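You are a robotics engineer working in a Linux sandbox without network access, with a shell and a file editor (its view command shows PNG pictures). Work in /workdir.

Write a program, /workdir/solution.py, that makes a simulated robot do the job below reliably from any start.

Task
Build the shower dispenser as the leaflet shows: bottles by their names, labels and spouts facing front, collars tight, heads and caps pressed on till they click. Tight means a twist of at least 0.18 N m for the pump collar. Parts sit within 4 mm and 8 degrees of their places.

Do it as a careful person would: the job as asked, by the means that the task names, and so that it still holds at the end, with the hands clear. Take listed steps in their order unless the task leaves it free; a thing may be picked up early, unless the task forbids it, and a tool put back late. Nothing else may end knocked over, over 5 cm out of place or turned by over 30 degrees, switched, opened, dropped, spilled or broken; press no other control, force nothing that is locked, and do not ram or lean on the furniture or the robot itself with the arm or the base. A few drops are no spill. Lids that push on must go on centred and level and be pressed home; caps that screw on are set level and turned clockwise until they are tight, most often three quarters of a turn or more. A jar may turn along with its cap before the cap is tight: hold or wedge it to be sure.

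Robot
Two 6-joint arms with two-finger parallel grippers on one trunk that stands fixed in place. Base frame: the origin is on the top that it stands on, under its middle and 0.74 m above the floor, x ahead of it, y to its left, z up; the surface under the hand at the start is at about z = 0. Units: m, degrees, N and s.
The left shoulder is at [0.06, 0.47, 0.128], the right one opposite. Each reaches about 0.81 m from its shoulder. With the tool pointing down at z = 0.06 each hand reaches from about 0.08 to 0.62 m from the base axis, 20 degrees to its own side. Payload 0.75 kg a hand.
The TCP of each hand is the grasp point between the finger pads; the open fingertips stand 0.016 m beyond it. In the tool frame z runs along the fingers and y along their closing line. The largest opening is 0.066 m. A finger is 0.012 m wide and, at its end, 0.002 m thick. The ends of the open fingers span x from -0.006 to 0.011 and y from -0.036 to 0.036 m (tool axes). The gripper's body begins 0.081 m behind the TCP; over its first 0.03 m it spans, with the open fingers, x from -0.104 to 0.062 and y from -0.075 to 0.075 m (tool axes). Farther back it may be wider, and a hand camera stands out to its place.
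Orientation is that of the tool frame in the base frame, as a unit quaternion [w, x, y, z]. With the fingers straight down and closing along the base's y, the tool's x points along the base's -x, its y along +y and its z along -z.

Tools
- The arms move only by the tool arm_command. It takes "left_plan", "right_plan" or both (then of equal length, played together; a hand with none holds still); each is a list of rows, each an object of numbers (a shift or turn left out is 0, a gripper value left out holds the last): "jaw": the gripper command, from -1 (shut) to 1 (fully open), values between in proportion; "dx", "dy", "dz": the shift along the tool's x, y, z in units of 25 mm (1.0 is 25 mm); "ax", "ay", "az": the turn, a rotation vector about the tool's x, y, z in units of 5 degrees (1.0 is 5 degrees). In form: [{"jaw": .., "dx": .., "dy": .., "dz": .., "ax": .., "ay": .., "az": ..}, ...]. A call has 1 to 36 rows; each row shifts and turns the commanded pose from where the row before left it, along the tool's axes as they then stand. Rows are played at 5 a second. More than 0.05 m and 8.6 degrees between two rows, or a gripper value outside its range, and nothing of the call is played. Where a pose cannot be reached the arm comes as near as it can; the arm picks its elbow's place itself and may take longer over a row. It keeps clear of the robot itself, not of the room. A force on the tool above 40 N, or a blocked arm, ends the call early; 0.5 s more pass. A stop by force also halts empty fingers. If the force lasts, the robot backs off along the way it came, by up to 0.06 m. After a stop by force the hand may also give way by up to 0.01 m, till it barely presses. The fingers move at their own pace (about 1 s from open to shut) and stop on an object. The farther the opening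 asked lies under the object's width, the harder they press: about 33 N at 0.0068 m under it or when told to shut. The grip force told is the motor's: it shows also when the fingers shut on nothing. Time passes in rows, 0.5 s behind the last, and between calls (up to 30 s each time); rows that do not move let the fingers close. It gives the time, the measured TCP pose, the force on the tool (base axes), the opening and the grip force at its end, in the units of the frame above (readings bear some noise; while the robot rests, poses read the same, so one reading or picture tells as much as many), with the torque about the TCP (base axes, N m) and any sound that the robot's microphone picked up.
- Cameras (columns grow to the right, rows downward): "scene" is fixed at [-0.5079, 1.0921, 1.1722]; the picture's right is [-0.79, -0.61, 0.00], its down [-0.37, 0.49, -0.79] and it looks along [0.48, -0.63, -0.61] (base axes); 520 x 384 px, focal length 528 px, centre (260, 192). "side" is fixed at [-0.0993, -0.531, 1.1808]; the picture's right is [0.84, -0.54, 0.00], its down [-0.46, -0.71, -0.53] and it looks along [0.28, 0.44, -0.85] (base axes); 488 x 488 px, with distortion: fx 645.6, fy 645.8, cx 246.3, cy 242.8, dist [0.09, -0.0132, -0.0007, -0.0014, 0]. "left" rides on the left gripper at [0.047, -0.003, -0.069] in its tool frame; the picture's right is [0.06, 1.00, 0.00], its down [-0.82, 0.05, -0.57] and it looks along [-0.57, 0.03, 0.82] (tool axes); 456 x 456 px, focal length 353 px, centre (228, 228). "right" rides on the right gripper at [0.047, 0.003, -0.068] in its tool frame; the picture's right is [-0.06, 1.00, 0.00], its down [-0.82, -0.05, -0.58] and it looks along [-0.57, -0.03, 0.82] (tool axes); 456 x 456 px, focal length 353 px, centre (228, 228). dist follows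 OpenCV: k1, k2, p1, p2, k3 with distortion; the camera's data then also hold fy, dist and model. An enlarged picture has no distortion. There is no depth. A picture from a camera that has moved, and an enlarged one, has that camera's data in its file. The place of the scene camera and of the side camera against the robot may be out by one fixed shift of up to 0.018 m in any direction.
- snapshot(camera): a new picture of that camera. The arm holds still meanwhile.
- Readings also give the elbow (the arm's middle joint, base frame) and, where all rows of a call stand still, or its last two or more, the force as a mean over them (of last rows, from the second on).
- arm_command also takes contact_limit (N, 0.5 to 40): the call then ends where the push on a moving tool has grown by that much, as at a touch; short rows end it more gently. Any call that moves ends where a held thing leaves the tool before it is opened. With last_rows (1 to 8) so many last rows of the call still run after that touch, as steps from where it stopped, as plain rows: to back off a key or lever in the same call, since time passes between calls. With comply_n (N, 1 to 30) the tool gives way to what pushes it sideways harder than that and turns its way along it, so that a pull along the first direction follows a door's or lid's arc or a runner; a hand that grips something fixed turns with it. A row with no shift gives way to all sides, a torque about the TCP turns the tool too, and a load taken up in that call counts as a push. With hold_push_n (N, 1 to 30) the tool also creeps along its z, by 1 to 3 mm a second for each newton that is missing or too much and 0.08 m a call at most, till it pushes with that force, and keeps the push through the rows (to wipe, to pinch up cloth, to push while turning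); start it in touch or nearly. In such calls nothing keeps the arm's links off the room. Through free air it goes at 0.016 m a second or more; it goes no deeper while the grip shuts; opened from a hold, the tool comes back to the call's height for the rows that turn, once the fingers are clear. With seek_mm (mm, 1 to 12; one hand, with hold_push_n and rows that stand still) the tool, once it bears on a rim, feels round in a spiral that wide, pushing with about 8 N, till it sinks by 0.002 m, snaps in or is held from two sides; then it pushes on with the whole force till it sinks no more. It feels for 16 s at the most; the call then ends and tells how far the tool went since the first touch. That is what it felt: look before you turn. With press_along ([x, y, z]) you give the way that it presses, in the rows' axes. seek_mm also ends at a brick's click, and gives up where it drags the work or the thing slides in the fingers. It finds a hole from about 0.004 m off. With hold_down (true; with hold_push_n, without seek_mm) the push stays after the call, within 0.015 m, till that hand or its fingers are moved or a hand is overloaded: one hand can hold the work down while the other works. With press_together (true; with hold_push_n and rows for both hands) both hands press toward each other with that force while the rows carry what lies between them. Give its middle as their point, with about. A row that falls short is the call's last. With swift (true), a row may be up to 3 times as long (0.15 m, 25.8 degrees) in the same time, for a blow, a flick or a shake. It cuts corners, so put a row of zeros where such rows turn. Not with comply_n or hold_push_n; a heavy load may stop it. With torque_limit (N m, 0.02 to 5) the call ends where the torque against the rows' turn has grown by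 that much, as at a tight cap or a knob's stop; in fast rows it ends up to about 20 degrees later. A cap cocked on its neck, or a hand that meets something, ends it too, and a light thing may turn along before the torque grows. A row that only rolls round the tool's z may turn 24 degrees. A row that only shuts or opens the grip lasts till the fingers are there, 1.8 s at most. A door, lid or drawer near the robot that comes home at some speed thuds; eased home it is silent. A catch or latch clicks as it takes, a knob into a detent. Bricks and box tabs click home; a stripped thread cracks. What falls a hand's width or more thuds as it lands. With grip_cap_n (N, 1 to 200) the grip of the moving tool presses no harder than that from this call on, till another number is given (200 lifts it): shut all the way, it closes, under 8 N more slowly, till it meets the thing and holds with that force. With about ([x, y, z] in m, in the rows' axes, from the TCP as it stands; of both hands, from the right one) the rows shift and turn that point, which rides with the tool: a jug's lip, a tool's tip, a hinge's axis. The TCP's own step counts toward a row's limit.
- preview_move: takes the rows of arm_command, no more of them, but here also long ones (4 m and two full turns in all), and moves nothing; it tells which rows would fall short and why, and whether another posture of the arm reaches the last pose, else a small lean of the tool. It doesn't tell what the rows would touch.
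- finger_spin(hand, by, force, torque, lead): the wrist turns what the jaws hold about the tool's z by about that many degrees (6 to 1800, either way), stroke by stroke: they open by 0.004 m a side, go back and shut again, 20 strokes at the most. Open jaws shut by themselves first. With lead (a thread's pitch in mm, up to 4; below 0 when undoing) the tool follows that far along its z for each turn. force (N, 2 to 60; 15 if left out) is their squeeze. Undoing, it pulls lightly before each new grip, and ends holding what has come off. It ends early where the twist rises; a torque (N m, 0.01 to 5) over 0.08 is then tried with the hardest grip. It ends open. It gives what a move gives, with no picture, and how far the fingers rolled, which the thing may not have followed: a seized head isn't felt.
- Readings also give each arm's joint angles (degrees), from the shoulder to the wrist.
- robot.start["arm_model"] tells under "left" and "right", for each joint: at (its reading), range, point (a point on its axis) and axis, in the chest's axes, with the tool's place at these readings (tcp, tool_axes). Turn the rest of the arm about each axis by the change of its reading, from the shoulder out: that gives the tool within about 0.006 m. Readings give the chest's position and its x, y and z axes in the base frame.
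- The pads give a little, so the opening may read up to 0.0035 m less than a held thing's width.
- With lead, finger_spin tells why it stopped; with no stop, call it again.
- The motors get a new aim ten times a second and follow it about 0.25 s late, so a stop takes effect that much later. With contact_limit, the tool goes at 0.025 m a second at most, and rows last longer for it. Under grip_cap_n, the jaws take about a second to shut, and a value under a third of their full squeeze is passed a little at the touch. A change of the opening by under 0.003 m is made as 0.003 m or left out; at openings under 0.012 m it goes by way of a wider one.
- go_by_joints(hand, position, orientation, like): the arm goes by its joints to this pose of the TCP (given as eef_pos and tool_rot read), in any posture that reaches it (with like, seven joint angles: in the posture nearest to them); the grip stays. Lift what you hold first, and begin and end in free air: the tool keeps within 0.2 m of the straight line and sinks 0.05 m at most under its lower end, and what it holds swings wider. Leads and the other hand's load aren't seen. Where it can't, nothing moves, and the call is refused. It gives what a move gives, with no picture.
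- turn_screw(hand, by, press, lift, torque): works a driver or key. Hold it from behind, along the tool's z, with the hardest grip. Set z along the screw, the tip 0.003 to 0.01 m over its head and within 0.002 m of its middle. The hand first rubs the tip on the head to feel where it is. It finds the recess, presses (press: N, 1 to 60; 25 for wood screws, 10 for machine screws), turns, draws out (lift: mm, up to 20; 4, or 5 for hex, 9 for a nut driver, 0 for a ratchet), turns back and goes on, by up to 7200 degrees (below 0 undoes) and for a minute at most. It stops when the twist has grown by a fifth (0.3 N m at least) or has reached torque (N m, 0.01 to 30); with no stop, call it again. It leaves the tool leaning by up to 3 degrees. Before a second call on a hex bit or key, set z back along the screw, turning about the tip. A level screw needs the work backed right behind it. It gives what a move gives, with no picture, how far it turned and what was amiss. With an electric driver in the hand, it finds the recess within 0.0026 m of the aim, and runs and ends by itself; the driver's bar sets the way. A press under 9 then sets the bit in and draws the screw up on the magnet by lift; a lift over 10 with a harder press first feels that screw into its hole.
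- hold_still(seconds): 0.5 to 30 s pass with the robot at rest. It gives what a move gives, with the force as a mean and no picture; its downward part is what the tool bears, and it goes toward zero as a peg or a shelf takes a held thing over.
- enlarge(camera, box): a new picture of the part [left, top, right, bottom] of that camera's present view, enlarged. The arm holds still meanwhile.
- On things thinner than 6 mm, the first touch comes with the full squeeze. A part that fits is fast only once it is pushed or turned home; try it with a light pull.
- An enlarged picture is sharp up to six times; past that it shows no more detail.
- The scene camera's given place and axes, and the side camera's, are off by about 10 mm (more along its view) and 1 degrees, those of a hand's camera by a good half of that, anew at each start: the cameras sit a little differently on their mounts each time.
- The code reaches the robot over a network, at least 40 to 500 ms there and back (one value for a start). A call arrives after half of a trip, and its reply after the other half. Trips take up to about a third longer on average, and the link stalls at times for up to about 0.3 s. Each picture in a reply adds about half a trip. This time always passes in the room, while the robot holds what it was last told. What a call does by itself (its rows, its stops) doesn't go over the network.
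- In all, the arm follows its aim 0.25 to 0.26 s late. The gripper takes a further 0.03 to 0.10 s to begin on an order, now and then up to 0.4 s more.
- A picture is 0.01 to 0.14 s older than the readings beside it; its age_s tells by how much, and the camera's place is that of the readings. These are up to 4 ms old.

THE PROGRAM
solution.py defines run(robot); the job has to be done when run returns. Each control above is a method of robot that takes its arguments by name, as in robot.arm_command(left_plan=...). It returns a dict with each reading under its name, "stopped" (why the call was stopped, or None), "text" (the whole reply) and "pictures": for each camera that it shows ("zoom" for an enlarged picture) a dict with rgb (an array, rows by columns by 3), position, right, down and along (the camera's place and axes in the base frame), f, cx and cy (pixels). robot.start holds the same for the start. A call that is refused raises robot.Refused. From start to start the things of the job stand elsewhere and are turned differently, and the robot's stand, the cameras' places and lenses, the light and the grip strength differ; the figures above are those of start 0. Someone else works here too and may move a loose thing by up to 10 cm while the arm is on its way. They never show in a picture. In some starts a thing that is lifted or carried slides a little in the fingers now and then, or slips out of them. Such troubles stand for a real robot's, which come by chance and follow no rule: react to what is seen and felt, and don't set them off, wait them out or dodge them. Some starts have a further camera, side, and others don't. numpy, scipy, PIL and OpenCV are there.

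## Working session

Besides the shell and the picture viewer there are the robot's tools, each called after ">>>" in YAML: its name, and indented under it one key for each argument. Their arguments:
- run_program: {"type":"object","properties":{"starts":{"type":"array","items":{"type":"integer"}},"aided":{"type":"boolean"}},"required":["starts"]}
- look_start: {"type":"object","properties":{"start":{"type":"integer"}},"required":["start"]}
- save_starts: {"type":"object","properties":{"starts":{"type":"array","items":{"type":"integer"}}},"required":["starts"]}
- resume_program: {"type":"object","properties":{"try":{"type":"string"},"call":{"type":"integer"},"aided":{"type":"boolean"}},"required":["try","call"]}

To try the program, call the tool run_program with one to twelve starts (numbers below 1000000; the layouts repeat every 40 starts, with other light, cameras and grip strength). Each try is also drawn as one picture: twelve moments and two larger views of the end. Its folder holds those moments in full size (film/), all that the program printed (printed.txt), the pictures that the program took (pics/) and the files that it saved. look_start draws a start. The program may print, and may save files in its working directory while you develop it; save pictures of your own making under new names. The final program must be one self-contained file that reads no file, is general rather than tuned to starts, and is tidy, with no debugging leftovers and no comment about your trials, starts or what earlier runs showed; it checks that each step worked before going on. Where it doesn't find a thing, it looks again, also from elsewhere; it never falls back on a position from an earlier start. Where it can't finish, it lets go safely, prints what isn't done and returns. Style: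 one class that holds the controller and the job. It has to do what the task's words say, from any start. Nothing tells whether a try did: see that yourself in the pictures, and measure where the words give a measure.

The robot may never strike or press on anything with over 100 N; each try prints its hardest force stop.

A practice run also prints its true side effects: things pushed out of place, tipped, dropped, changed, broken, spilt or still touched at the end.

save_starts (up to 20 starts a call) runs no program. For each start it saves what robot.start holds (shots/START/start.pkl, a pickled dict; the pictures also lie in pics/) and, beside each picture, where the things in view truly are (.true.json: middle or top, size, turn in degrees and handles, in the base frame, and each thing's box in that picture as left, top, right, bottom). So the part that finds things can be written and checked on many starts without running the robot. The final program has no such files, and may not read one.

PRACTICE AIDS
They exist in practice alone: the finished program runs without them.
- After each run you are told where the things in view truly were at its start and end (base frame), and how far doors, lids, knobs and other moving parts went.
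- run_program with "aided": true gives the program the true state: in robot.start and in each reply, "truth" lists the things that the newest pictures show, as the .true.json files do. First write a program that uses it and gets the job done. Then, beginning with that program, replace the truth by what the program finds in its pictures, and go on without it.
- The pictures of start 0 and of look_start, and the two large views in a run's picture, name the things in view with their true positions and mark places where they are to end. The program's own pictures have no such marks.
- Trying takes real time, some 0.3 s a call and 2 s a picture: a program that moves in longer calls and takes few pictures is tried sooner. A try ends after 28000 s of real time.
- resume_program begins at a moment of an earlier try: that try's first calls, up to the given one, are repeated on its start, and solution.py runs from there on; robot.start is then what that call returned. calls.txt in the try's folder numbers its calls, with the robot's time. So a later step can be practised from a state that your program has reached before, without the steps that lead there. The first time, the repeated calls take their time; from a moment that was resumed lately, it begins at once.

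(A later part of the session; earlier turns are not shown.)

```bash
cd /workdir && sed -n 1,420p src/40_job.py
```

```text
# --------------------------------------------------------------------- job

THREAD_PITCH, TIGHT = 0.003, 0.19  # m per turn; N m over the twist of free running
NUDGES = np.array([(0.0015, 0), (0, 0.0015), (0.003, 0)])  # along the tool's x and y, to find a seat


class Builder:
    """Drives the arms and builds the dispenser. A step that fails raises RuntimeError."""

    def __init__(self, robot):
        self.robot = robot
        self.reading = robot.start
        self.arms = [make_arm(name, robot.start) for name in ("left", "right")]
        self.fixtures = [(MAST, np.eye(4))] + [(ARM_FOOT, at(*arm.shoulder[:2])) for arm in self.arms]
        self.base = np.eye(4)
        self.views, self.parts, self.sounds = [], [], []

    # -- moving

    def send(self, arm, rows, may_stop=False, **options):
        """Play rows; tells whether they ran to their end."""
        for first in range(0, len(rows), 36):
            try:
                self.note(self.robot.arm_command(**{arm.name + "_plan": rows[first:first + 36]}, **options))
            except self.robot.Refused:
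                start_afresh(arm)
                raise
            stopped = self.reading["stopped"]
            if stopped:
                arm.command = arm.q
            if arm.held and (arm.opening < arm.held.kind.width - 0.005 or "left the tool" in (stopped or "")):
                part, arm.held = arm.held, None
                part.pose, part.lost = self.tool(arm) @ part.in_hand, True
                raise RuntimeError(f"the {part.kind.name} slipped out of the fingers")
            if stopped and not may_stop:
                raise RuntimeError(stopped)
            if stopped:
                return False
        return True

    def note(self, reading):
        self.reading = reading
        if reading.get("heard"):
            self.sounds.append(str(reading["heard"]))
        for arm in self.arms:
            arm.q = backward(at(*-arm.shoulder) @ read_pose(reading, arm.name))
            arm.opening = reading[arm.name + "_gripper_width"]

    def clicked(self, since):
        """Whether something has snapped home, and not come off again, after so many sounds."""
        sounds = " ".join(self.sounds[since:])
        return max(sounds.rfind("snap"), sounds.rfind("click")) > sounds.rfind("pop")

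    def tool(self, arm):
        return tool_pose(arm, arm.q)

    def follow(self, arm, way, speed=0.17, ending=REST, learn=0.7, **options):
        """Move through postures; what is missed at the end corrects the commands that follow."""
        rows, last = [], arm.q
        for q in paced([arm.q, *way], speed):
            moved = abs(q - last) > JITTER
            arm.direction = np.where(moved, np.sign(q - last), arm.direction)
            last = np.where(moved, q, last)
            command = q + arm.bias + lead(q, arm.direction)
            rows += short_rows(arm.command, command)
            arm.command = command
        done = self.send(arm, rows + ending, **options)
        if done:
            arm.bias = (arm.bias + learn * (way[-1] - arm.q).clip(-1.5, 1.5)).clip(-4, 4)
        return done

    def glide(self, arm, pose, speed=0.06, **options):
        return self.follow(arm, straight(arm, self.tool(arm), pose), speed, SHIVER + REST, **options)

    def settle(self, arm, pose, tolerance=0.0006):
        """Come to a pose exactly; tells whether the way down to it was free."""
        bias, held_up = arm.bias, 0
        for tries in range(8):
            self.glide(arm, pose)
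            off = (self.tool(arm) - pose)[:3, 3]
            held_up = held_up + off[2] if off[2] > 0.0018 else 0
            if held_up > 0.009:
                arm.bias = bias
                return False
            if norm(off * [1, 1, 0.4]) < tolerance * max(1, tries / 2):
                break
        return True

    def travel(self, arm, q):
        self.make_room(arm)
        arm.parked = False
        self.follow(arm, route(arm, q, self.obstacles()))

    def make_room(self, arm):
        self.park(self.arms[arm is self.arms[0]])

    def park(self, arm):
        """Take an arm out of the way; it ends on a pose given outright, from which later rows count."""
        if not arm.parked:
            q = outlook(arm, 15, 0.2, 0.28)
            self.follow(arm, route(arm, q, self.obstacles()))
            pose = at(*arm.shoulder) @ forward(q)
            quaternion = np.roll(Rotation.from_matrix(pose[:3, :3]).as_quat(), 1)
            self.note(self.robot.go_by_joints(hand=arm.name, position=pose[:3, 3].tolist(),
                                              orientation=quaternion.tolist()))
            arm.command, arm.bias, arm.parked = q, np.zeros(6), True

    def set_jaw(self, arm, opening, force=200):
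        self.send(arm, [{"jaw": float(np.clip(2 * opening / OPEN - 1, -1, 1))}], grip_cap_n=force)

    def nearer_arm(self, pose):
        return min(self.arms, key=lambda arm: norm(pose[:2, 3] - arm.shoulder[:2]))

    # -- looking

    def obstacles(self, *without):
        hidden_parts = [arm.held for arm in self.arms] + list(without)
        return self.fixtures + [(BASE, self.base)] + [
            (part.kind.form, part.pose) for part in self.parts
            if not part.lost and not any(part is other for other in hidden_parts)]

    def seated(self):
        return [part for part in self.parts if part.seat is not None]

    def free_seats(self, kind):
        return [self.base @ seat for seat in kind.seats if not any(part.seat is seat for part in self.parts)]

    def assembly(self):
        return joined([(BASE, np.zeros(3))]
                      + [(part.kind.form, apply(part.seat, (0, 0, part.proud))) for part in self.seated()])

    def look(self, arm):
        picture = self.robot.snapshot(camera=arm.name)["pictures"][arm.name]
        return make_view(arm, picture, arm.opening)

    def look_from(self, arm, postures):
        """Views from postures that lie high over everything."""
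        views = []
        for q in postures:
            if q is not None:
                if views or not self.parts:
                    self.follow(arm, [q])
                else:
                    self.travel(arm, q)
                views.append(self.look(arm))
        return views

    def survey(self, arm):
        """Look over the arm's side of the table, and learn the arm's errors from the base."""
        arm.parked = False
        views = self.look_from(arm, [outlook(arm, inward, 0.17, 0.3, -8) for inward in (-12, 25, 62, 100)]
                               + [outlook(arm, inward, 0.33, 0.3) for inward in (85, 65)])
        arm.sightings = [sight_fingers(arm, views)]
        calibrate(arm, self.base)
        guess, view = spot_base([place_view(view) for view in views[-2:]])
        if arm is self.arms[0]:
            self.base = guess
        target = guess[:3, 3] + [-0.02, 0, 0.02]
        close = self.look_from(arm, [
            gaze(arm, target, arm.side * roll, lean, distance, 0.2)
            for roll, lean, distance in ((150, 20, 0.33), (80, 10, 0.33), (0, 0, 0.31),
                                         (0, 25, 0.4), (-80, 10, 0.33), (-155, 35, 0.36))])
        for rough, batch in ((True, [view] + close), (False, views + close)):
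            fits = [sight_base(view, spot_base([view])[0] if rough else self.base, rough) for view in batch]
            arm.sightings[1:] = [sighting(view.q, view, found) for view, found in zip(batch, fits)
                                 if found.quality > 0.55 and found.count > 130]
            calibrate(arm, self.base)
            if arm is self.arms[0]:
                self.base = at(*-arm.error[STAND][:2]) @ self.base
            calibrate(arm, self.base)
            for view in views + close:
                place_view(view)
        self.views += views + close
        self.views += self.look_from(arm, [outlook(arm, inward, 0.31, 0.3) for inward in (42, 20, -2)])
        self.park(arm)

    def prepare(self):
        for arm in self.arms:
            self.park(arm)
        for arm in self.arms:
            self.survey(arm)
        shift = np.mean([arm.error[STAND] for arm in self.arms], 0) * [1, 1, 0]
        self.base = at(*-shift) @ self.base
        for arm in self.arms:
            calibrate(arm, self.base)
        for view in self.views:
            place_view(view)

    def scan(self):
        """Fresh views of the whole table, from other places than the survey's."""
        return [view for arm in self.arms for view in self.look_from(
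            arm, [outlook(arm, inward, 0.2, 0.3) for inward in (-20, 10, 45, 80, 105)]
            + [outlook(arm, inward, 0.42, 0.28, 10) for inward in (75, 55, 35, 15)])]

    def look_around(self, arm, pose, rolls=(-70, 0, 70)):
        target = pose[:3, 3] * [1, 1, 0]
        return self.look_from(arm, [gaze(arm, target, roll, 0, 0.38, 0.22, 22) for roll in rolls])

    def take_stock(self):
        """Find everything on the table, the large things first."""
        self.parts, fresh = [], []
        for kind in (LEAFLET_STAND, PUMP_RACK, SHOWER_GEL, SHAMPOO, CONDITIONER, LOCK_BAR, DRIP_GRID,
                     PUMP_COLLAR, PUMP_HEAD, LOCK_CAP):
            count = len(kind.seats) or 1
            poses = find(self.views, kind, self.obstacles(), count)
            if len(poses) < count:
                fresh = fresh or self.scan()
                poses += find(fresh, kind, self.obstacles() + [(kind.form, pose) for pose in poses],
                              count - len(poses))
            for pose in poses + [None] * (count - len(poses)):
                self.parts.append(make_part(kind, pose))
            if kind is PUMP_RACK:
                rack = self.parts[-1]
                self.parts += [make_part(SOAP_PUMP, None if rack.lost else rack.pose @ hole, rack, hole)
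                               for hole in RACK_HOLES]
        for part in self.parts:
            if part.kind.form is BOTTLE and not part.lost:
                self.read_label(part, self.views)

    def read_label(self, part, views):
        """Turn a bottle's pose so that its front is the side with the label."""
        arm, views, tried = self.nearer_arm(part.pose), list(views), []
        target = apply(part.pose, (0, 0, 0.045))
        rolls = [wrap(bearing((part.pose @ side)[:, 0]) - bearing(target - arm.shoulder)) for side in SIDES]
        while True:
            marks = label_marks(views, part.pose, self.obstacles(part))
            if marks.max() > 0.5 or (marks.max() >= 0 and (marks < -0.25).sum() == 3):
                break
            untried = [(aside, side) for aside in (0, 35, -35) for side in np.argsort(np.abs(rolls))
                       if (aside, side) not in tried and (marks[side] >= -0.25 or marks.max() < 0)]
            if not untried:
                break
            aside, side = untried[0]
            tried.append(untried[0])
            roll = np.clip(wrap(rolls[side] + aside), -160, 160)
            views += self.look_from(arm, [gaze(arm, target, roll, 0, 0.24, 0.18, 30)])
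        part.pose = part.pose @ SIDES[marks.argmax()]

    def places_to_look(self, kind, last, others):
        """Views and the region to search in them: near a thing's last place, then everywhere,
        then close to what looks most like it."""
        def near(pose, reach):
            region = np.clip(pose[:2, 3] + [[-reach], [reach]], *TABLE)
            return self.look_around(self.nearer_arm(pose), pose), region

        if last is not None:
            yield near(last, 0.28)
        views = self.scan()
        yield views, TABLE
        for pose in find(views, kind, others, 3, least=0.25):
            yield near(pose, 0.15)

    def hangs_somewhere(self, pump):
        """Whether a pump that has left the fingers hangs in its rack or in a bottle."""
        hole = pump.home.pose @ pump.hole
        for pose in sorted([hole, *self.free_seats(SOAP_PUMP)], key=lambda pose: apart(pose, pump.pose)):
            arm = self.nearer_arm(pose)
            for view in self.look_from(arm, [gaze(arm, apply(pose, (0, 0, FLANGE)), 0, 0, 0.18, 0.22)]):
                if examine(view, SOAP_PUMP, pose, self.obstacles(pump)).sure > 0.7:
                    pump.pose, pump.rack, pump.lost = pose, pump.home if pose is hole else None, False
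                    return True
        return False

    def search(self, part):
        """Find a thing that is not where it was."""
        thing = part.rack or part
        if thing.kind is SOAP_PUMP and self.hangs_somewhere(thing):
            return
        pumps = [other for other in self.parts if other.rack is thing]
        others = self.obstacles(thing, *pumps)
        for views, region in self.places_to_look(thing.kind, thing.pose, others):
            if poses := views and find(views, thing.kind, others, 1, region):
                break
        else:
            raise RuntimeError(f"the {thing.kind.name} is not to be seen")
        if pumps and thing.pose is not None and poses[0][:3, 0] @ thing.pose[:3, 0] < 0:
            poses[0] = poses[0] @ turn(2, 180)
        part.vouched = thing.pose is not None and apart(poses[0], thing.pose) < 0.004
        thing.pose, thing.lost = poses[0], False
        for pump in pumps:
            pump.pose, pump.lost = thing.pose @ pump.hole, False
        if thing.kind.form is BOTTLE:
            self.read_label(thing, views)

    def move_base(self, pose):
        self.base = at(*pose[:2, 3], 0, bearing(pose[:, 0]))
        for part in self.seated():
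            part.pose = self.base @ part.seat @ at(z=part.proud)

    def beside_base(self, arm):
        """All that may hide the dispenser from an arm's camera."""
        others = [item for item in self.obstacles(*self.seated()) if item[0] is not BASE]
        return others + ([(arm.held.kind.form, self.tool(arm) @ arm.held.in_hand)] if arm.held else [])

    def sight_dispenser(self, arm, view):
        """The base's pose as a view has it, or None if the view does not show it near its place."""
        form, others = self.assembly(), self.beside_base(arm)
        found = fit([view], form, self.base, (0.0015, 0.0015, 0.0007, 0.15, 0.15, 0.5), (8, 6, 4, 3, 3), others)
        if found.quality < 0.6:
            wider = refit(view, form, self.base, (0.006, 0.006, 0.0007, 0.15, 0.15, 3), others)
            agreed = apart(wider.pose, found.pose) < 0.003
            found = found if agreed else wider
            if found.quality < (0.38 if agreed else 0.55):
                return None
        if found.count > 150:
            self.move_base(found.pose)
        return found.pose

    def way_is_free(self, arm, shift):
        way = [motor_angles(arm, at(*shift * t) @ self.tool(arm)) for t in np.linspace(0.2, 1, 5)]
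        return within_reach(way[-1]) and gaps_along(arm, way, self.obstacles()).min() > 0.008

    def track_base(self, arm, view):
        """The base's pose from over a seat; the hand moves aside if it sees too little."""
        form, others, tool = self.assembly(), self.beside_base(arm), self.tool(arm)
        shifts = [turn(2, yaw)[:2, 0] * length for length in (0, 0.035, 0.07) for yaw in range(0, 360, 45)]
        shift = max((shift for shift in shifts if not shift.any() or self.way_is_free(arm, shift)),
                    key=lambda shift: min(160, len(visible_edges(view, form, at(*-shift) @ self.base,
                                                                 others).points)))
        if shift.any():
            self.glide(arm, at(*shift) @ tool)
            view = self.look(arm)
        return self.sight_dispenser(arm, view)

    def find_base(self, arm):
        """Look for the base from high up, after it has been moved."""
        form, found = self.assembly(), []
        for roll, lean in ((0, 10), (70, 10), (-70, 10), (0, 30)):
            q = gaze(arm, apply(self.base, (-0.02, 0, 0.04)), roll, lean, 0.38, 0.3, 18)
            for view in self.look_from(arm, [q]):
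                others = self.beside_base(arm)
                starts = slide(view, form, [at(x, y) @ self.base @ turn(2, yaw) for yaw in range(-36, 37, 3)
                                            for x in (-0.08, 0, 0.08) for y in (-0.08, 0, 0.08)],
                               np.eye(3)[:2], 0.04, others)
                found += [best_fit(view, form, [], start, (0.003, 0.003, 0.0007, 0.15, 0.15, 2), others)
                          for start in starts[:4]]
            best = max(found, key=lambda match: (match.quality - 0.4) * match.count, default=None)
            if best and best.quality > 0.5 and best.count > 150:
                return self.move_base(best.pose)
        raise RuntimeError("the base is not to be seen")

    def check_grip(self, arm, view):
        """See how the held part sits in the fingers."""
        part, tool = arm.held, self.tool(arm)
        part.in_hand = inverse(tool) @ in_fingers(view, part.kind, tool, part.in_hand).pose

    # -- handling

    def allows(self, arm, q):
        """Whether the robot, which keeps clear of itself, would go to a posture."""
        self.make_room(arm)
        way = np.linspace(arm.command, q, 9)
        preview = self.robot.preview_move(**{arm.name + "_plan": [row(*step) for step in zip(way, way[1:])]})
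        return "last pose" not in preview["text"]

    def has_room(self, arm, tool, gap=-SPARE):
        """Whether the arm could bring its load down to a pose of the tool and let go there."""
        low, high = (motor_angles(arm, at(z=rise) @ tool) for rise in (0, arm.held.kind.entry + 0.01))
        balls = arm_balls(arm, low, arm.opening + 0.01)
        return (within_reach(low, 2) and within_reach(high, np.array([2, 2, 10, 2, 2, 2]))
                and all(z > radius for _, _, z, radius in balls if radius)
                and clearances(self.obstacles(), [balls])[0] > gap and self.allows(arm, low))

    def landing(self, arm, poses, in_hand):
        """The first of some poses at which an arm can set down what it holds."""
        for pose in poses:
            if self.has_room(arm, pose @ inverse(in_hand), 0.002):
                return pose
        raise RuntimeError(f"the {arm.held.kind.name} cannot be set down as it is held")

    def best_pair(self, starts, ends, limit):
        """The cheapest pair of holds that the robot allows, if it costs less than limit."""
        for cost, *pair in pairs(starts, ends):
            if cost >= limit:
                break
            for hold in pair:
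                if hold.allowed is None:
                    hold.allowed = self.allows(hold.arm, hold.q)
            if all(hold.allowed for hold in pair):
                return cost, pair
        return np.inf, None

    def plan(self, part, goal):
        """A hold to take a part by, how it is turned when set down, and where: at goal or on the way."""
        kind, others = part.kind, self.obstacles(part)
        here = holds(self.arms, kind, part.pose, kind.entry + 0.03, others, kind.makeshifts)
        there = holds(self.arms, kind, goal, kind.lift, others)
        for sort, hold in here.items():
            hold.cost += 0.3 * part.tried.count(sort)
        for hold in there.values():
            if kind.form is BOTTLE or kind.clicks:
                hold.cost += 6 * (hold.lean < -10)  # the camera would see only its top
        (least, chosen), place, detour = self.best_pair(here, there, np.inf), goal, 2 if kind.clicks else 5
        if least > detour + 1:
            stations = free_spots(self.arms, kind, others)[:40]
            if kind is SOAP_PUMP:
                stations = self.free_seats(kind)
            for station in stations:
                between = holds(self.arms, kind, station, kind.entry + 0.03, others, kind.makeshifts)
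                cost, pair = self.best_pair(here, between, least - detour)
                cost += detour + self.best_pair(between, there, least - detour - cost)[0] if pair else 0
                if cost < least:
                    least, chosen, place = cost, pair, station
                if least < detour + 1.5:
                    break
        if chosen is None:
            for pose in find(self.scan(), kind, self.obstacles()):  # something else was taken for it
                part.pose, part.lost = pose, True
            raise RuntimeError(f"no arm can bring the {kind.name} to its place")
        part.tried.append(chosen[0].sort)
        return chosen[0], turn(2, chosen[1].heading - chosen[0].heading), place

    def still_there(self, view, part, slack):
        """Whether a view shows a part about where it is thought to be; its pose is brought up to date."""
        others, before = self.obstacles(part), part.pose
        found = examine(view, part.kind, before, others, slack)
        doubtful = found.sure < 0.45 or abs(overhang(view, part.kind, found.pose, others)) > 0.005
        part.lost = doubtful and not (part.vouched and found.quality > 0.5)
```

```bash
cd /workdir && sed -n 420,812p src/40_job.py
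```

```text
        part.lost = doubtful and not (part.vouched and found.quality > 0.5)
        if not part.lost:
            part.pose = found.pose
        return not part.lost and apart(part.pose, before) < 0.008

    def take(self, part, hold, lift=True):
        """Grip a part and lift it. Tells whether it was still where the hold was planned for."""
        arm, kind, grip = hold.arm, part.kind, hold.grip
        clear = kind.form.bounds[1, 2] - kind.tip
        self.set_jaw(arm, OPEN)
        self.travel(arm, motor_angles(arm, part.pose @ grip @ at(z=-max(0.05, clear + 0.015))))
        for slack, back in ((0.004, min(clear, 0.03) + 0.006), (0.0015, 0.006)):
            if not self.still_there(self.look(arm), part, slack):
                return False
            if back < 0.01:
                self.set_jaw(arm, kind.width + JAW_ROOM)
            self.glide(arm, part.pose @ grip @ at(z=-back))
        near = norm((self.tool(arm) - part.pose @ grip)[:3, 3]) < 0.012
        if not (near and self.settle(arm, part.pose @ grip, 0.0008)):
            raise RuntimeError(f"the fingers met something over the {kind.name}")
        self.set_jaw(arm, kind.width - 0.01)
        view = self.look(arm)
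        if not -0.004 < arm.opening - kind.width < 0.002 or (
                not part.vouched and abs(overhang(view, kind, part.pose, self.obstacles(part))) > 0.009):
            part.lost = True
            raise RuntimeError(f"the fingers did not close on the middle of the {kind.name}")
        missed = untwist(inverse(self.tool(arm)) @ part.pose @ grip) * [1, 0, 1, 0, 1, 0]
        gripped = refit(view, kind.form, self.tool(arm) @ twist(missed) @ inverse(grip),
                        (0.001, 0.001, 0.0005, 0.3, 0.3, 0.4 * kind.play), self.obstacles(part))
        part.in_hand = inverse(self.tool(arm)) @ gripped.pose
        part.rack, part.vouched, arm.held = None, False, part
        for height in (0.008, kind.entry + 0.018) if lift else ():
            self.glide(arm, at(z=height) @ part.pose @ grip)
        return True

    def lower(self, arm, goal, top, bottom):
        """Lower the tool toward a pose in small steps; tells how high over it the tool came to rest."""
        aim = height = before = top
        while aim > bottom - 0.004 and height > bottom + 0.0003:
            aim -= 0.003 if aim - bottom < 0.035 else 0.006
            self.glide(arm, at(z=aim) @ goal, learn=0.3 * (before - height > 0.002))
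            before, height = height, self.tool(arm)[2, 3] - goal[2, 3]
            if height - aim > 0.0045 and before - height < 0.0012:
                break
        return height

    def let_go(self, arm, width):
        arm.held = None
        self.follow(arm, [arm.q], learn=0)
        self.set_jaw(arm, width + 0.01)
        self.glide(arm, self.tool(arm) @ at(z=-0.055))
        self.set_jaw(arm, OPEN)

    def put_down(self, arm, pose):
        """Stand the held part on the table, or hang a pump back in its rack."""
        part, hangs = arm.held, arm.held.kind is SOAP_PUMP

        def goal():
            return pose @ inverse(part.in_hand if hangs else eased(part.in_hand))

        top = 0.008 + FLANGE * hangs
        self.travel(arm, motor_angles(arm, at(z=top + 0.025) @ goal()))
        self.check_grip(arm, self.look(arm))
        self.glide(arm, at(z=top + 0.004) @ goal())
        self.settle(arm, at(z=top) @ goal(), 0.001)
        self.lower(arm, goal(), top, 0)
        part.pose, part.rack = pose, part.home
        self.let_go(arm, part.kind.width)

    def aim(self, arm, seat, base):
        """The tool's pose that has the held part in its seat, from a fresh look at both."""
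        part, view = arm.held, self.look(arm)
        self.check_grip(arm, view)
        if part.kind.clicks:
            mouth = detail(self.assembly(), seat[:3, 3] + [0, 0, part.kind.entry], 0.032)
            found = refit(view, mouth, base, (0.001, 0.001, 0.0003, 0, 0, 0), self.beside_base(arm))
            if found.quality > 0.5 and found.count > 12:
                base = found.pose
        return base @ seat @ inverse(part.in_hand)

    def hover(self, arm, seat):
        """Carry the held part over a seat and sight the base. Tells the base's pose and the seat,
        turned anew if the part has swung in the fingers till the hand has no room there."""
        part, kind, searched = arm.held, arm.held.kind, False
        for _ in range(4):
            self.travel(arm, motor_angles(arm, at(z=kind.lift) @ self.base @ seat @ inverse(part.in_hand)))
            view = self.look(arm)
            self.check_grip(arm, view)
            if not self.has_room(arm, self.base @ seat @ inverse(part.in_hand)):
                turns = [turn(2, yaw) for yaw in sorted(wrap(np.arange(0, 360, kind.period)), key=abs)]
                seat = inverse(self.base) @ self.landing(arm, self.base @ seat @ turns, part.in_hand)
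            elif (base := self.track_base(arm, view)) is not None:
                return base, seat
            elif searched:
                return self.base, seat
            else:
                self.find_base(arm)
                searched = True
        raise RuntimeError(f"the {kind.name} does not stay put in the fingers")

    def insert(self, arm, seat):
        """Bring the held part down into a seat, as far as it goes without force."""
        part, kind = arm.held, arm.held.kind
        for nudge in NUDGES:
            base, seat = self.hover(arm, seat)
            goal = base @ seat @ inverse(part.in_hand)
            self.glide(arm, at(z=kind.lift) @ goal)
            for sign in (0, 1, -1):
                self.glide(arm, at(z=kind.entry + 0.014) @ goal)
                goal = at(*goal[:2, :2] @ nudge * sign) @ self.aim(arm, seat, base)
                if not self.has_room(arm, goal):
                    break
                self.glide(arm, at(z=kind.entry + 0.009) @ goal)
                if self.settle(arm, at(z=kind.entry + 0.005) @ goal):
                    if self.lower(arm, goal, kind.entry + 0.005, kind.rest) < kind.rest + 0.003:
                        return
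        raise RuntimeError(f"the {kind.name} does not go into its seat")

    def sits(self, arm, part):
        """Whether a part is seen where it was put; if not, its pose is corrected or it counts as lost."""
        view, kind, socket = self.look(arm), part.kind, inverse(self.base) @ part.pose
        base = self.sight_dispenser(arm, view)
        part.pose = (self.base if base is None else base) @ socket
        others = self.obstacles(part)
        found = refit(view, kind.form, part.pose, (0.002, 0.002, 0.002, 2, 2, kind.play), others)
        off = untwist(inverse(part.pose @ at(z=kind.tip)) @ found.pose @ at(z=kind.tip))
        off[2] -= np.clip(off[2], -kind.rest, 0)
        beside = [item for item in others if item[0] is not BASE]
        part.lost = found.quality < 0.3 or abs(overhang(view, kind, found.pose, beside)) > 0.009
        if part.lost or norm(off[:3]) > 0.0045 or norm(np.degrees(off[3:]) / [7, 7, max(kind.play, 6)]) > 1:
            part.pose = found.pose
            return False
        return True

    def bring(self, part, seat):
        """Take a part to its seat, by way of other places if need be."""
        kind = part.kind
        for _ in range(6):
            if part.lost:
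                self.search(part)
            goal = self.base @ seat
            hold, turned, place = self.plan(part, goal)
            arm, socket = hold.arm, inverse(self.base) @ place
            if not self.take(part, hold):
                continue
            if place is not goal and kind is not SOAP_PUMP:
                self.put_down(arm, place @ turned)
                continue
            since = len(self.sounds)
            self.insert(arm, socket @ turned)
            part.pose = self.base @ socket @ at(z=kind.rest)
            self.let_go(arm, kind.width)
            part.done = kind.clicks and self.clicked(since)
            if not self.sits(arm, part) and not part.done:
                raise RuntimeError(f"the {kind.name} does not sit in its place")
            if place is goal:
                part.seat, part.proud, part.lost = seat, 0 if part.done else kind.rest, False
                return self.move_base(self.base)
        raise RuntimeError(f"the {kind.name} could not be taken")

    def set_aside(self, part):
        """Move a part that the hands could not get at once the dispenser stands beside it."""
        def handy(pose, limit):
            ways = holds(self.arms, part.kind, pose, part.kind.lift, others)
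            return self.best_pair(ways, ways, limit)[1] is not None

        for _ in range(6):
            if part.lost:
                self.search(part)
            others = self.obstacles(part) + [(kind.form, self.base @ seat)
                                             for kind in STEPS for seat in kind.seats]
            if handy(part.pose, 8):
                return
            spots = free_spots(self.arms, part.kind, others)
            hold, turned, place = self.plan(part, next((spot for spot in spots if handy(spot, 2)), spots[0]))
            if self.take(part, hold):
                self.put_down(hold.arm, place @ turned)

    # -- fastening

    def revisit(self, arm, part, viewpoint):
        """Find a seated part from the posture that viewpoint gives for its pose."""
        kind = part.kind
        self.set_jaw(arm, OPEN)
        for searched in (False, True):
            self.travel(arm, viewpoint(arm, part))
            view = self.look(arm)
            self.sight_dispenser(arm, view)
            others = self.obstacles(part)
            found = refit(view, kind.form, part.pose, (0.002, 0.002, 0.002, 1.5, 1.5, kind.play), others)
            if found.quality > 0.45 and contrast(view, kind, found.pose, others) > 0.3:
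                part.pose = found.pose
                return
            if not searched:
                self.find_base(arm)
        part.seat, part.lost, part.done = None, True, False
        raise RuntimeError(f"the {kind.name} is no longer on its seat")

    def push(self, arm, touch, travel, since):
        """Push straight down from a pose, harder and harder, till something has clicked and sits flat."""
        drift = np.zeros(2)
        for force in range(3, 58, 3):
            q = bearing_down(arm, motor_angles(arm, at(*-drift) @ touch), force)
            went = self.follow(arm, [q], 0.03, learn=0, may_stop=True)
            off = (self.tool(arm) - touch)[:3, 3]
            if self.clicked(since) and force >= 24 or not went or off[2] < -travel - 0.005:
                break
            drift = (drift + 0.7 * off[:2]).clip(-0.006, 0.006)

    def press(self, part):
        """Press a cap or a head home with the tips of the shut fingers."""
        arm, kind, since = self.nearer_arm(part.pose), part.kind, len(self.sounds)
        self.revisit(arm, part, over_top)
        touch = poke(arm, apply(part.pose, (0, 0, kind.form.bounds[1, 2])))
        self.set_jaw(arm, 0, 10)
        self.glide(arm, at(z=0.011) @ touch)
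        self.settle(arm, at(z=0.005) @ touch)
        self.lower(arm, touch, 0.005, 0.001)
        self.push(arm, touch, kind.rest, since)
        self.follow(arm, [arm.q], learn=0)
        self.glide(arm, at(z=0.03) @ touch)
        self.set_jaw(arm, OPEN)
        if not self.clicked(since):
            raise RuntimeError(f"the {kind.name} did not click")

    def align(self, part):
        """Turn a head that is home till its spout points to the front."""
        for _ in range(4):
            self.revisit(self.nearer_arm(part.pose), part, over_top)
            askew = bearing((inverse(self.base) @ part.pose)[:, 0])
            if abs(askew) < 5:
                return
            hold = self.plan(part, part.pose)[0]
            if self.take(part, hold, lift=False):
                askew = bearing((inverse(self.base) @ part.pose)[:, 0])
                swing = part.pose @ turn(2, -askew) @ inverse(part.pose)
                self.glide(hold.arm, swing @ self.tool(hold.arm), learn=0)
                self.let_go(hold.arm, part.kind.width)
        raise RuntimeError("the spout does not turn to the front")

    def spin(self, arm, degrees, step):
        """Turn the wrist clockwise, following the thread; tells the twist at the end."""
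        count = max(1, round(degrees / step))
        for _ in range(count):
            arm.command = backward(forward(arm.command) @ at(z=THREAD_PITCH * step / 360, yaw=step))
        rows = [{"az": step / 5, "dz": THREAD_PITCH * step / 360 / 0.025}] * count
        self.send(arm, rows, may_stop=True, **({"torque_limit": 0.07} if step > 1 else {}))
        return -self.tool(arm)[:3, 2] @ self.reading[arm.name + "_ft_torque"]

    def stroke(self, arm):
        """Turn the gripped collar as far as the wrist goes; tells whether it became tight.

        Against a twist the wrist goes in small steps. The fewer of the noisy readings show that
        twist, the higher they have to be."""
        gripped, running, felt, wary = arm.opening, [min(self.spin(arm, 2, 1), 0.1)], [], 0
        while arm.q[5] < 130 + 20 * bool(wary) and arm.opening > gripped - 0.0015 and len(felt) < 12:
            now = self.spin(arm, 2, 1) if wary else self.spin(arm, min(135 - arm.q[5], 48), 3)
            excess = now - max(np.median(running), 0.04)
            felt = felt + [excess] if wary else []
            if any(np.mean(felt[-count:]) > TIGHT + 0.15 / count for count in range(2, len(felt) + 1)):
                return True
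            wary = 5 if self.reading["stopped"] or excess > 0.08 else max(wary - 1, 0)
            running += [] if wary else [now]
        return False

    def tighten(self, part):
        """Screw a collar down, stroke by stroke, with the hand upright on its axis."""
        arm, width = self.nearer_arm(part.pose), part.kind.width
        self.revisit(arm, part, on_axis)
        self.set_jaw(arm, width + 0.009)
        for _ in range(10):
            self.follow(arm, [on_axis(arm, part, 0.02)], ending=SHIVER + REST)
            found = refit(self.look(arm), COLLAR, part.pose, (0.0015, 0.0015, 0.0015, 1, 1, 0),
                          self.obstacles(part))
            if found.quality < 0.5 or apart(found.pose, part.pose) > 0.003:
                raise RuntimeError("the collar has moved")
            part.pose = at(*apply(found.pose, (0, 0, 0.016)) - [0, 0, 0.016])
            if not self.settle(arm, tool_pose(arm, on_axis(arm, part, 0.001)), 0.0008):
                raise RuntimeError("the fingers met something over the collar")
            self.set_jaw(arm, 0)
            if abs(arm.opening - width) > 0.004:
                raise RuntimeError("the fingers did not close on the collar")
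            self.follow(arm, [bearing_down(arm, arm.q, 3)], 0.03, learn=0)
            tight = self.stroke(arm)
            part.pose = at(z=-THREAD_PITCH * (arm.q[5] - WOUND_BACK) / 360) @ part.pose
            part.proud = part.pose[2, 3] - part.seat[2, 3]
            self.follow(arm, [arm.q], learn=0)
            self.set_jaw(arm, width + 0.009)
            self.glide(arm, self.tool(arm) @ at(z=-0.045 if tight else -0.02))
            if tight and part.proud > 0.0035:
                raise RuntimeError("the collar jams before it is down")
            if tight:
                return
        raise RuntimeError("the collar does not get tight")

    # -- the job

    def free_hands(self):
        """After a mishap: back off, and stand down what is held."""
        for arm in self.arms:
            if arm.parked:
                continue
            part = arm.held
            if not part:
                self.set_jaw(arm, arm.opening + 0.008)
            height = self.tool(arm)[2, 3] + 0.04 + (part.kind.entry if part else 0)
            self.follow(arm, raised(arm, arm.q, min(height, 0.28)), 0.06, learn=0, may_stop=True)
            start_afresh(arm)
            if part:
                self.check_grip(arm, self.look(arm))
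                places, in_hand = free_spots([arm], part.kind, self.obstacles()), eased(part.in_hand)
                if part.kind is SOAP_PUMP:
                    places, in_hand = [part.home.pose @ part.hole], part.in_hand
                turns = [turn(2, yaw) for yaw in range(0, 360, part.kind.period)]
                poses = (place @ turned for place in places for turned in turns)
                self.put_down(arm, self.landing(arm, poses, in_hand))

    def attempt(self, step, *arguments):
        for tries in range(5):
            try:
                if tries or any(arm.held for arm in self.arms):
                    self.free_hands()
                return step(*arguments)
            except (RuntimeError, self.robot.Refused) as trouble:
                if tries == 4:
                    raise RuntimeError(trouble) from trouble
                print("Trying again:", trouble)

    def fix(self, part, seat):
        if part.seat is None:
            self.bring(part, seat)
        if part.kind is PUMP_COLLAR:
            self.tighten(part)
        elif part.kind.clicks and not part.done:
            self.press(part)
        part.done, part.proud = True, 0
        self.move_base(self.base)
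        if part.kind is PUMP_HEAD:
            self.align(part)

    def install(self, kind, seat):
        loose = [part for part in self.parts if part.kind is kind and part.seat is None]
        part = min(loose, key=lambda part: np.inf if part.lost else apart(part.pose, self.base @ seat))
        self.attempt(self.fix, part, seat)

    def check_labels(self):
        """Look at the bottles from the front, and turn any that shows no label there."""
        arm, target = self.nearer_arm(self.base), apply(self.base, (-0.023, 0, 0.06))
        roll = wrap(bearing(self.base[:, 0]) - bearing(target - arm.shoulder))
        views = self.look_from(arm, [gaze(arm, target, roll, 0, 0.25, 0.2, 24)])
        for part in self.seated():
            if part.kind.form is BOTTLE and views:
                if label_marks(views, part.pose, self.obstacles(part))[0] < -0.25:
                    self.read_label(part, views)
                if part.pose[:3, 0] @ self.base[:3, 0] < 0.7:
                    part.seat, part.done = None, False

    def steps_left(self):
        return [(kind, seat) for kind in STEPS for seat in kind.seats
                if not any(part.seat is seat and part.done for part in self.parts)]

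    def assemble(self, kinds):
        for kind, seat in self.steps_left():
            if kind in kinds:
                self.install(kind, seat)

    def build(self):
        self.attempt(self.prepare)
        self.attempt(self.take_stock)
        for part in self.parts:
            if part.kind in (LOCK_CAP, PUMP_COLLAR, PUMP_HEAD) and not part.lost:
                with contextlib.suppress(RuntimeError):  # it is only a precaution
                    self.attempt(self.set_aside, part)
        self.assemble([DRIP_GRID, *BOTTLES])
        self.attempt(self.check_labels)
        self.assemble(STEPS)

    def withdraw(self):
        for arm in self.arms:
            self.park(arm)

    def work(self):
        for phase in (self.build, lambda: self.attempt(self.withdraw)):
            try:
                phase()
            except Exception as trouble:
                print("Giving up:", trouble)
        left = [kind.name for kind, _ in self.steps_left()]
        print("Not fitted: " + ", ".join(left) if left else "The dispenser is built.")


def run(robot):
    Builder(robot).work()
```

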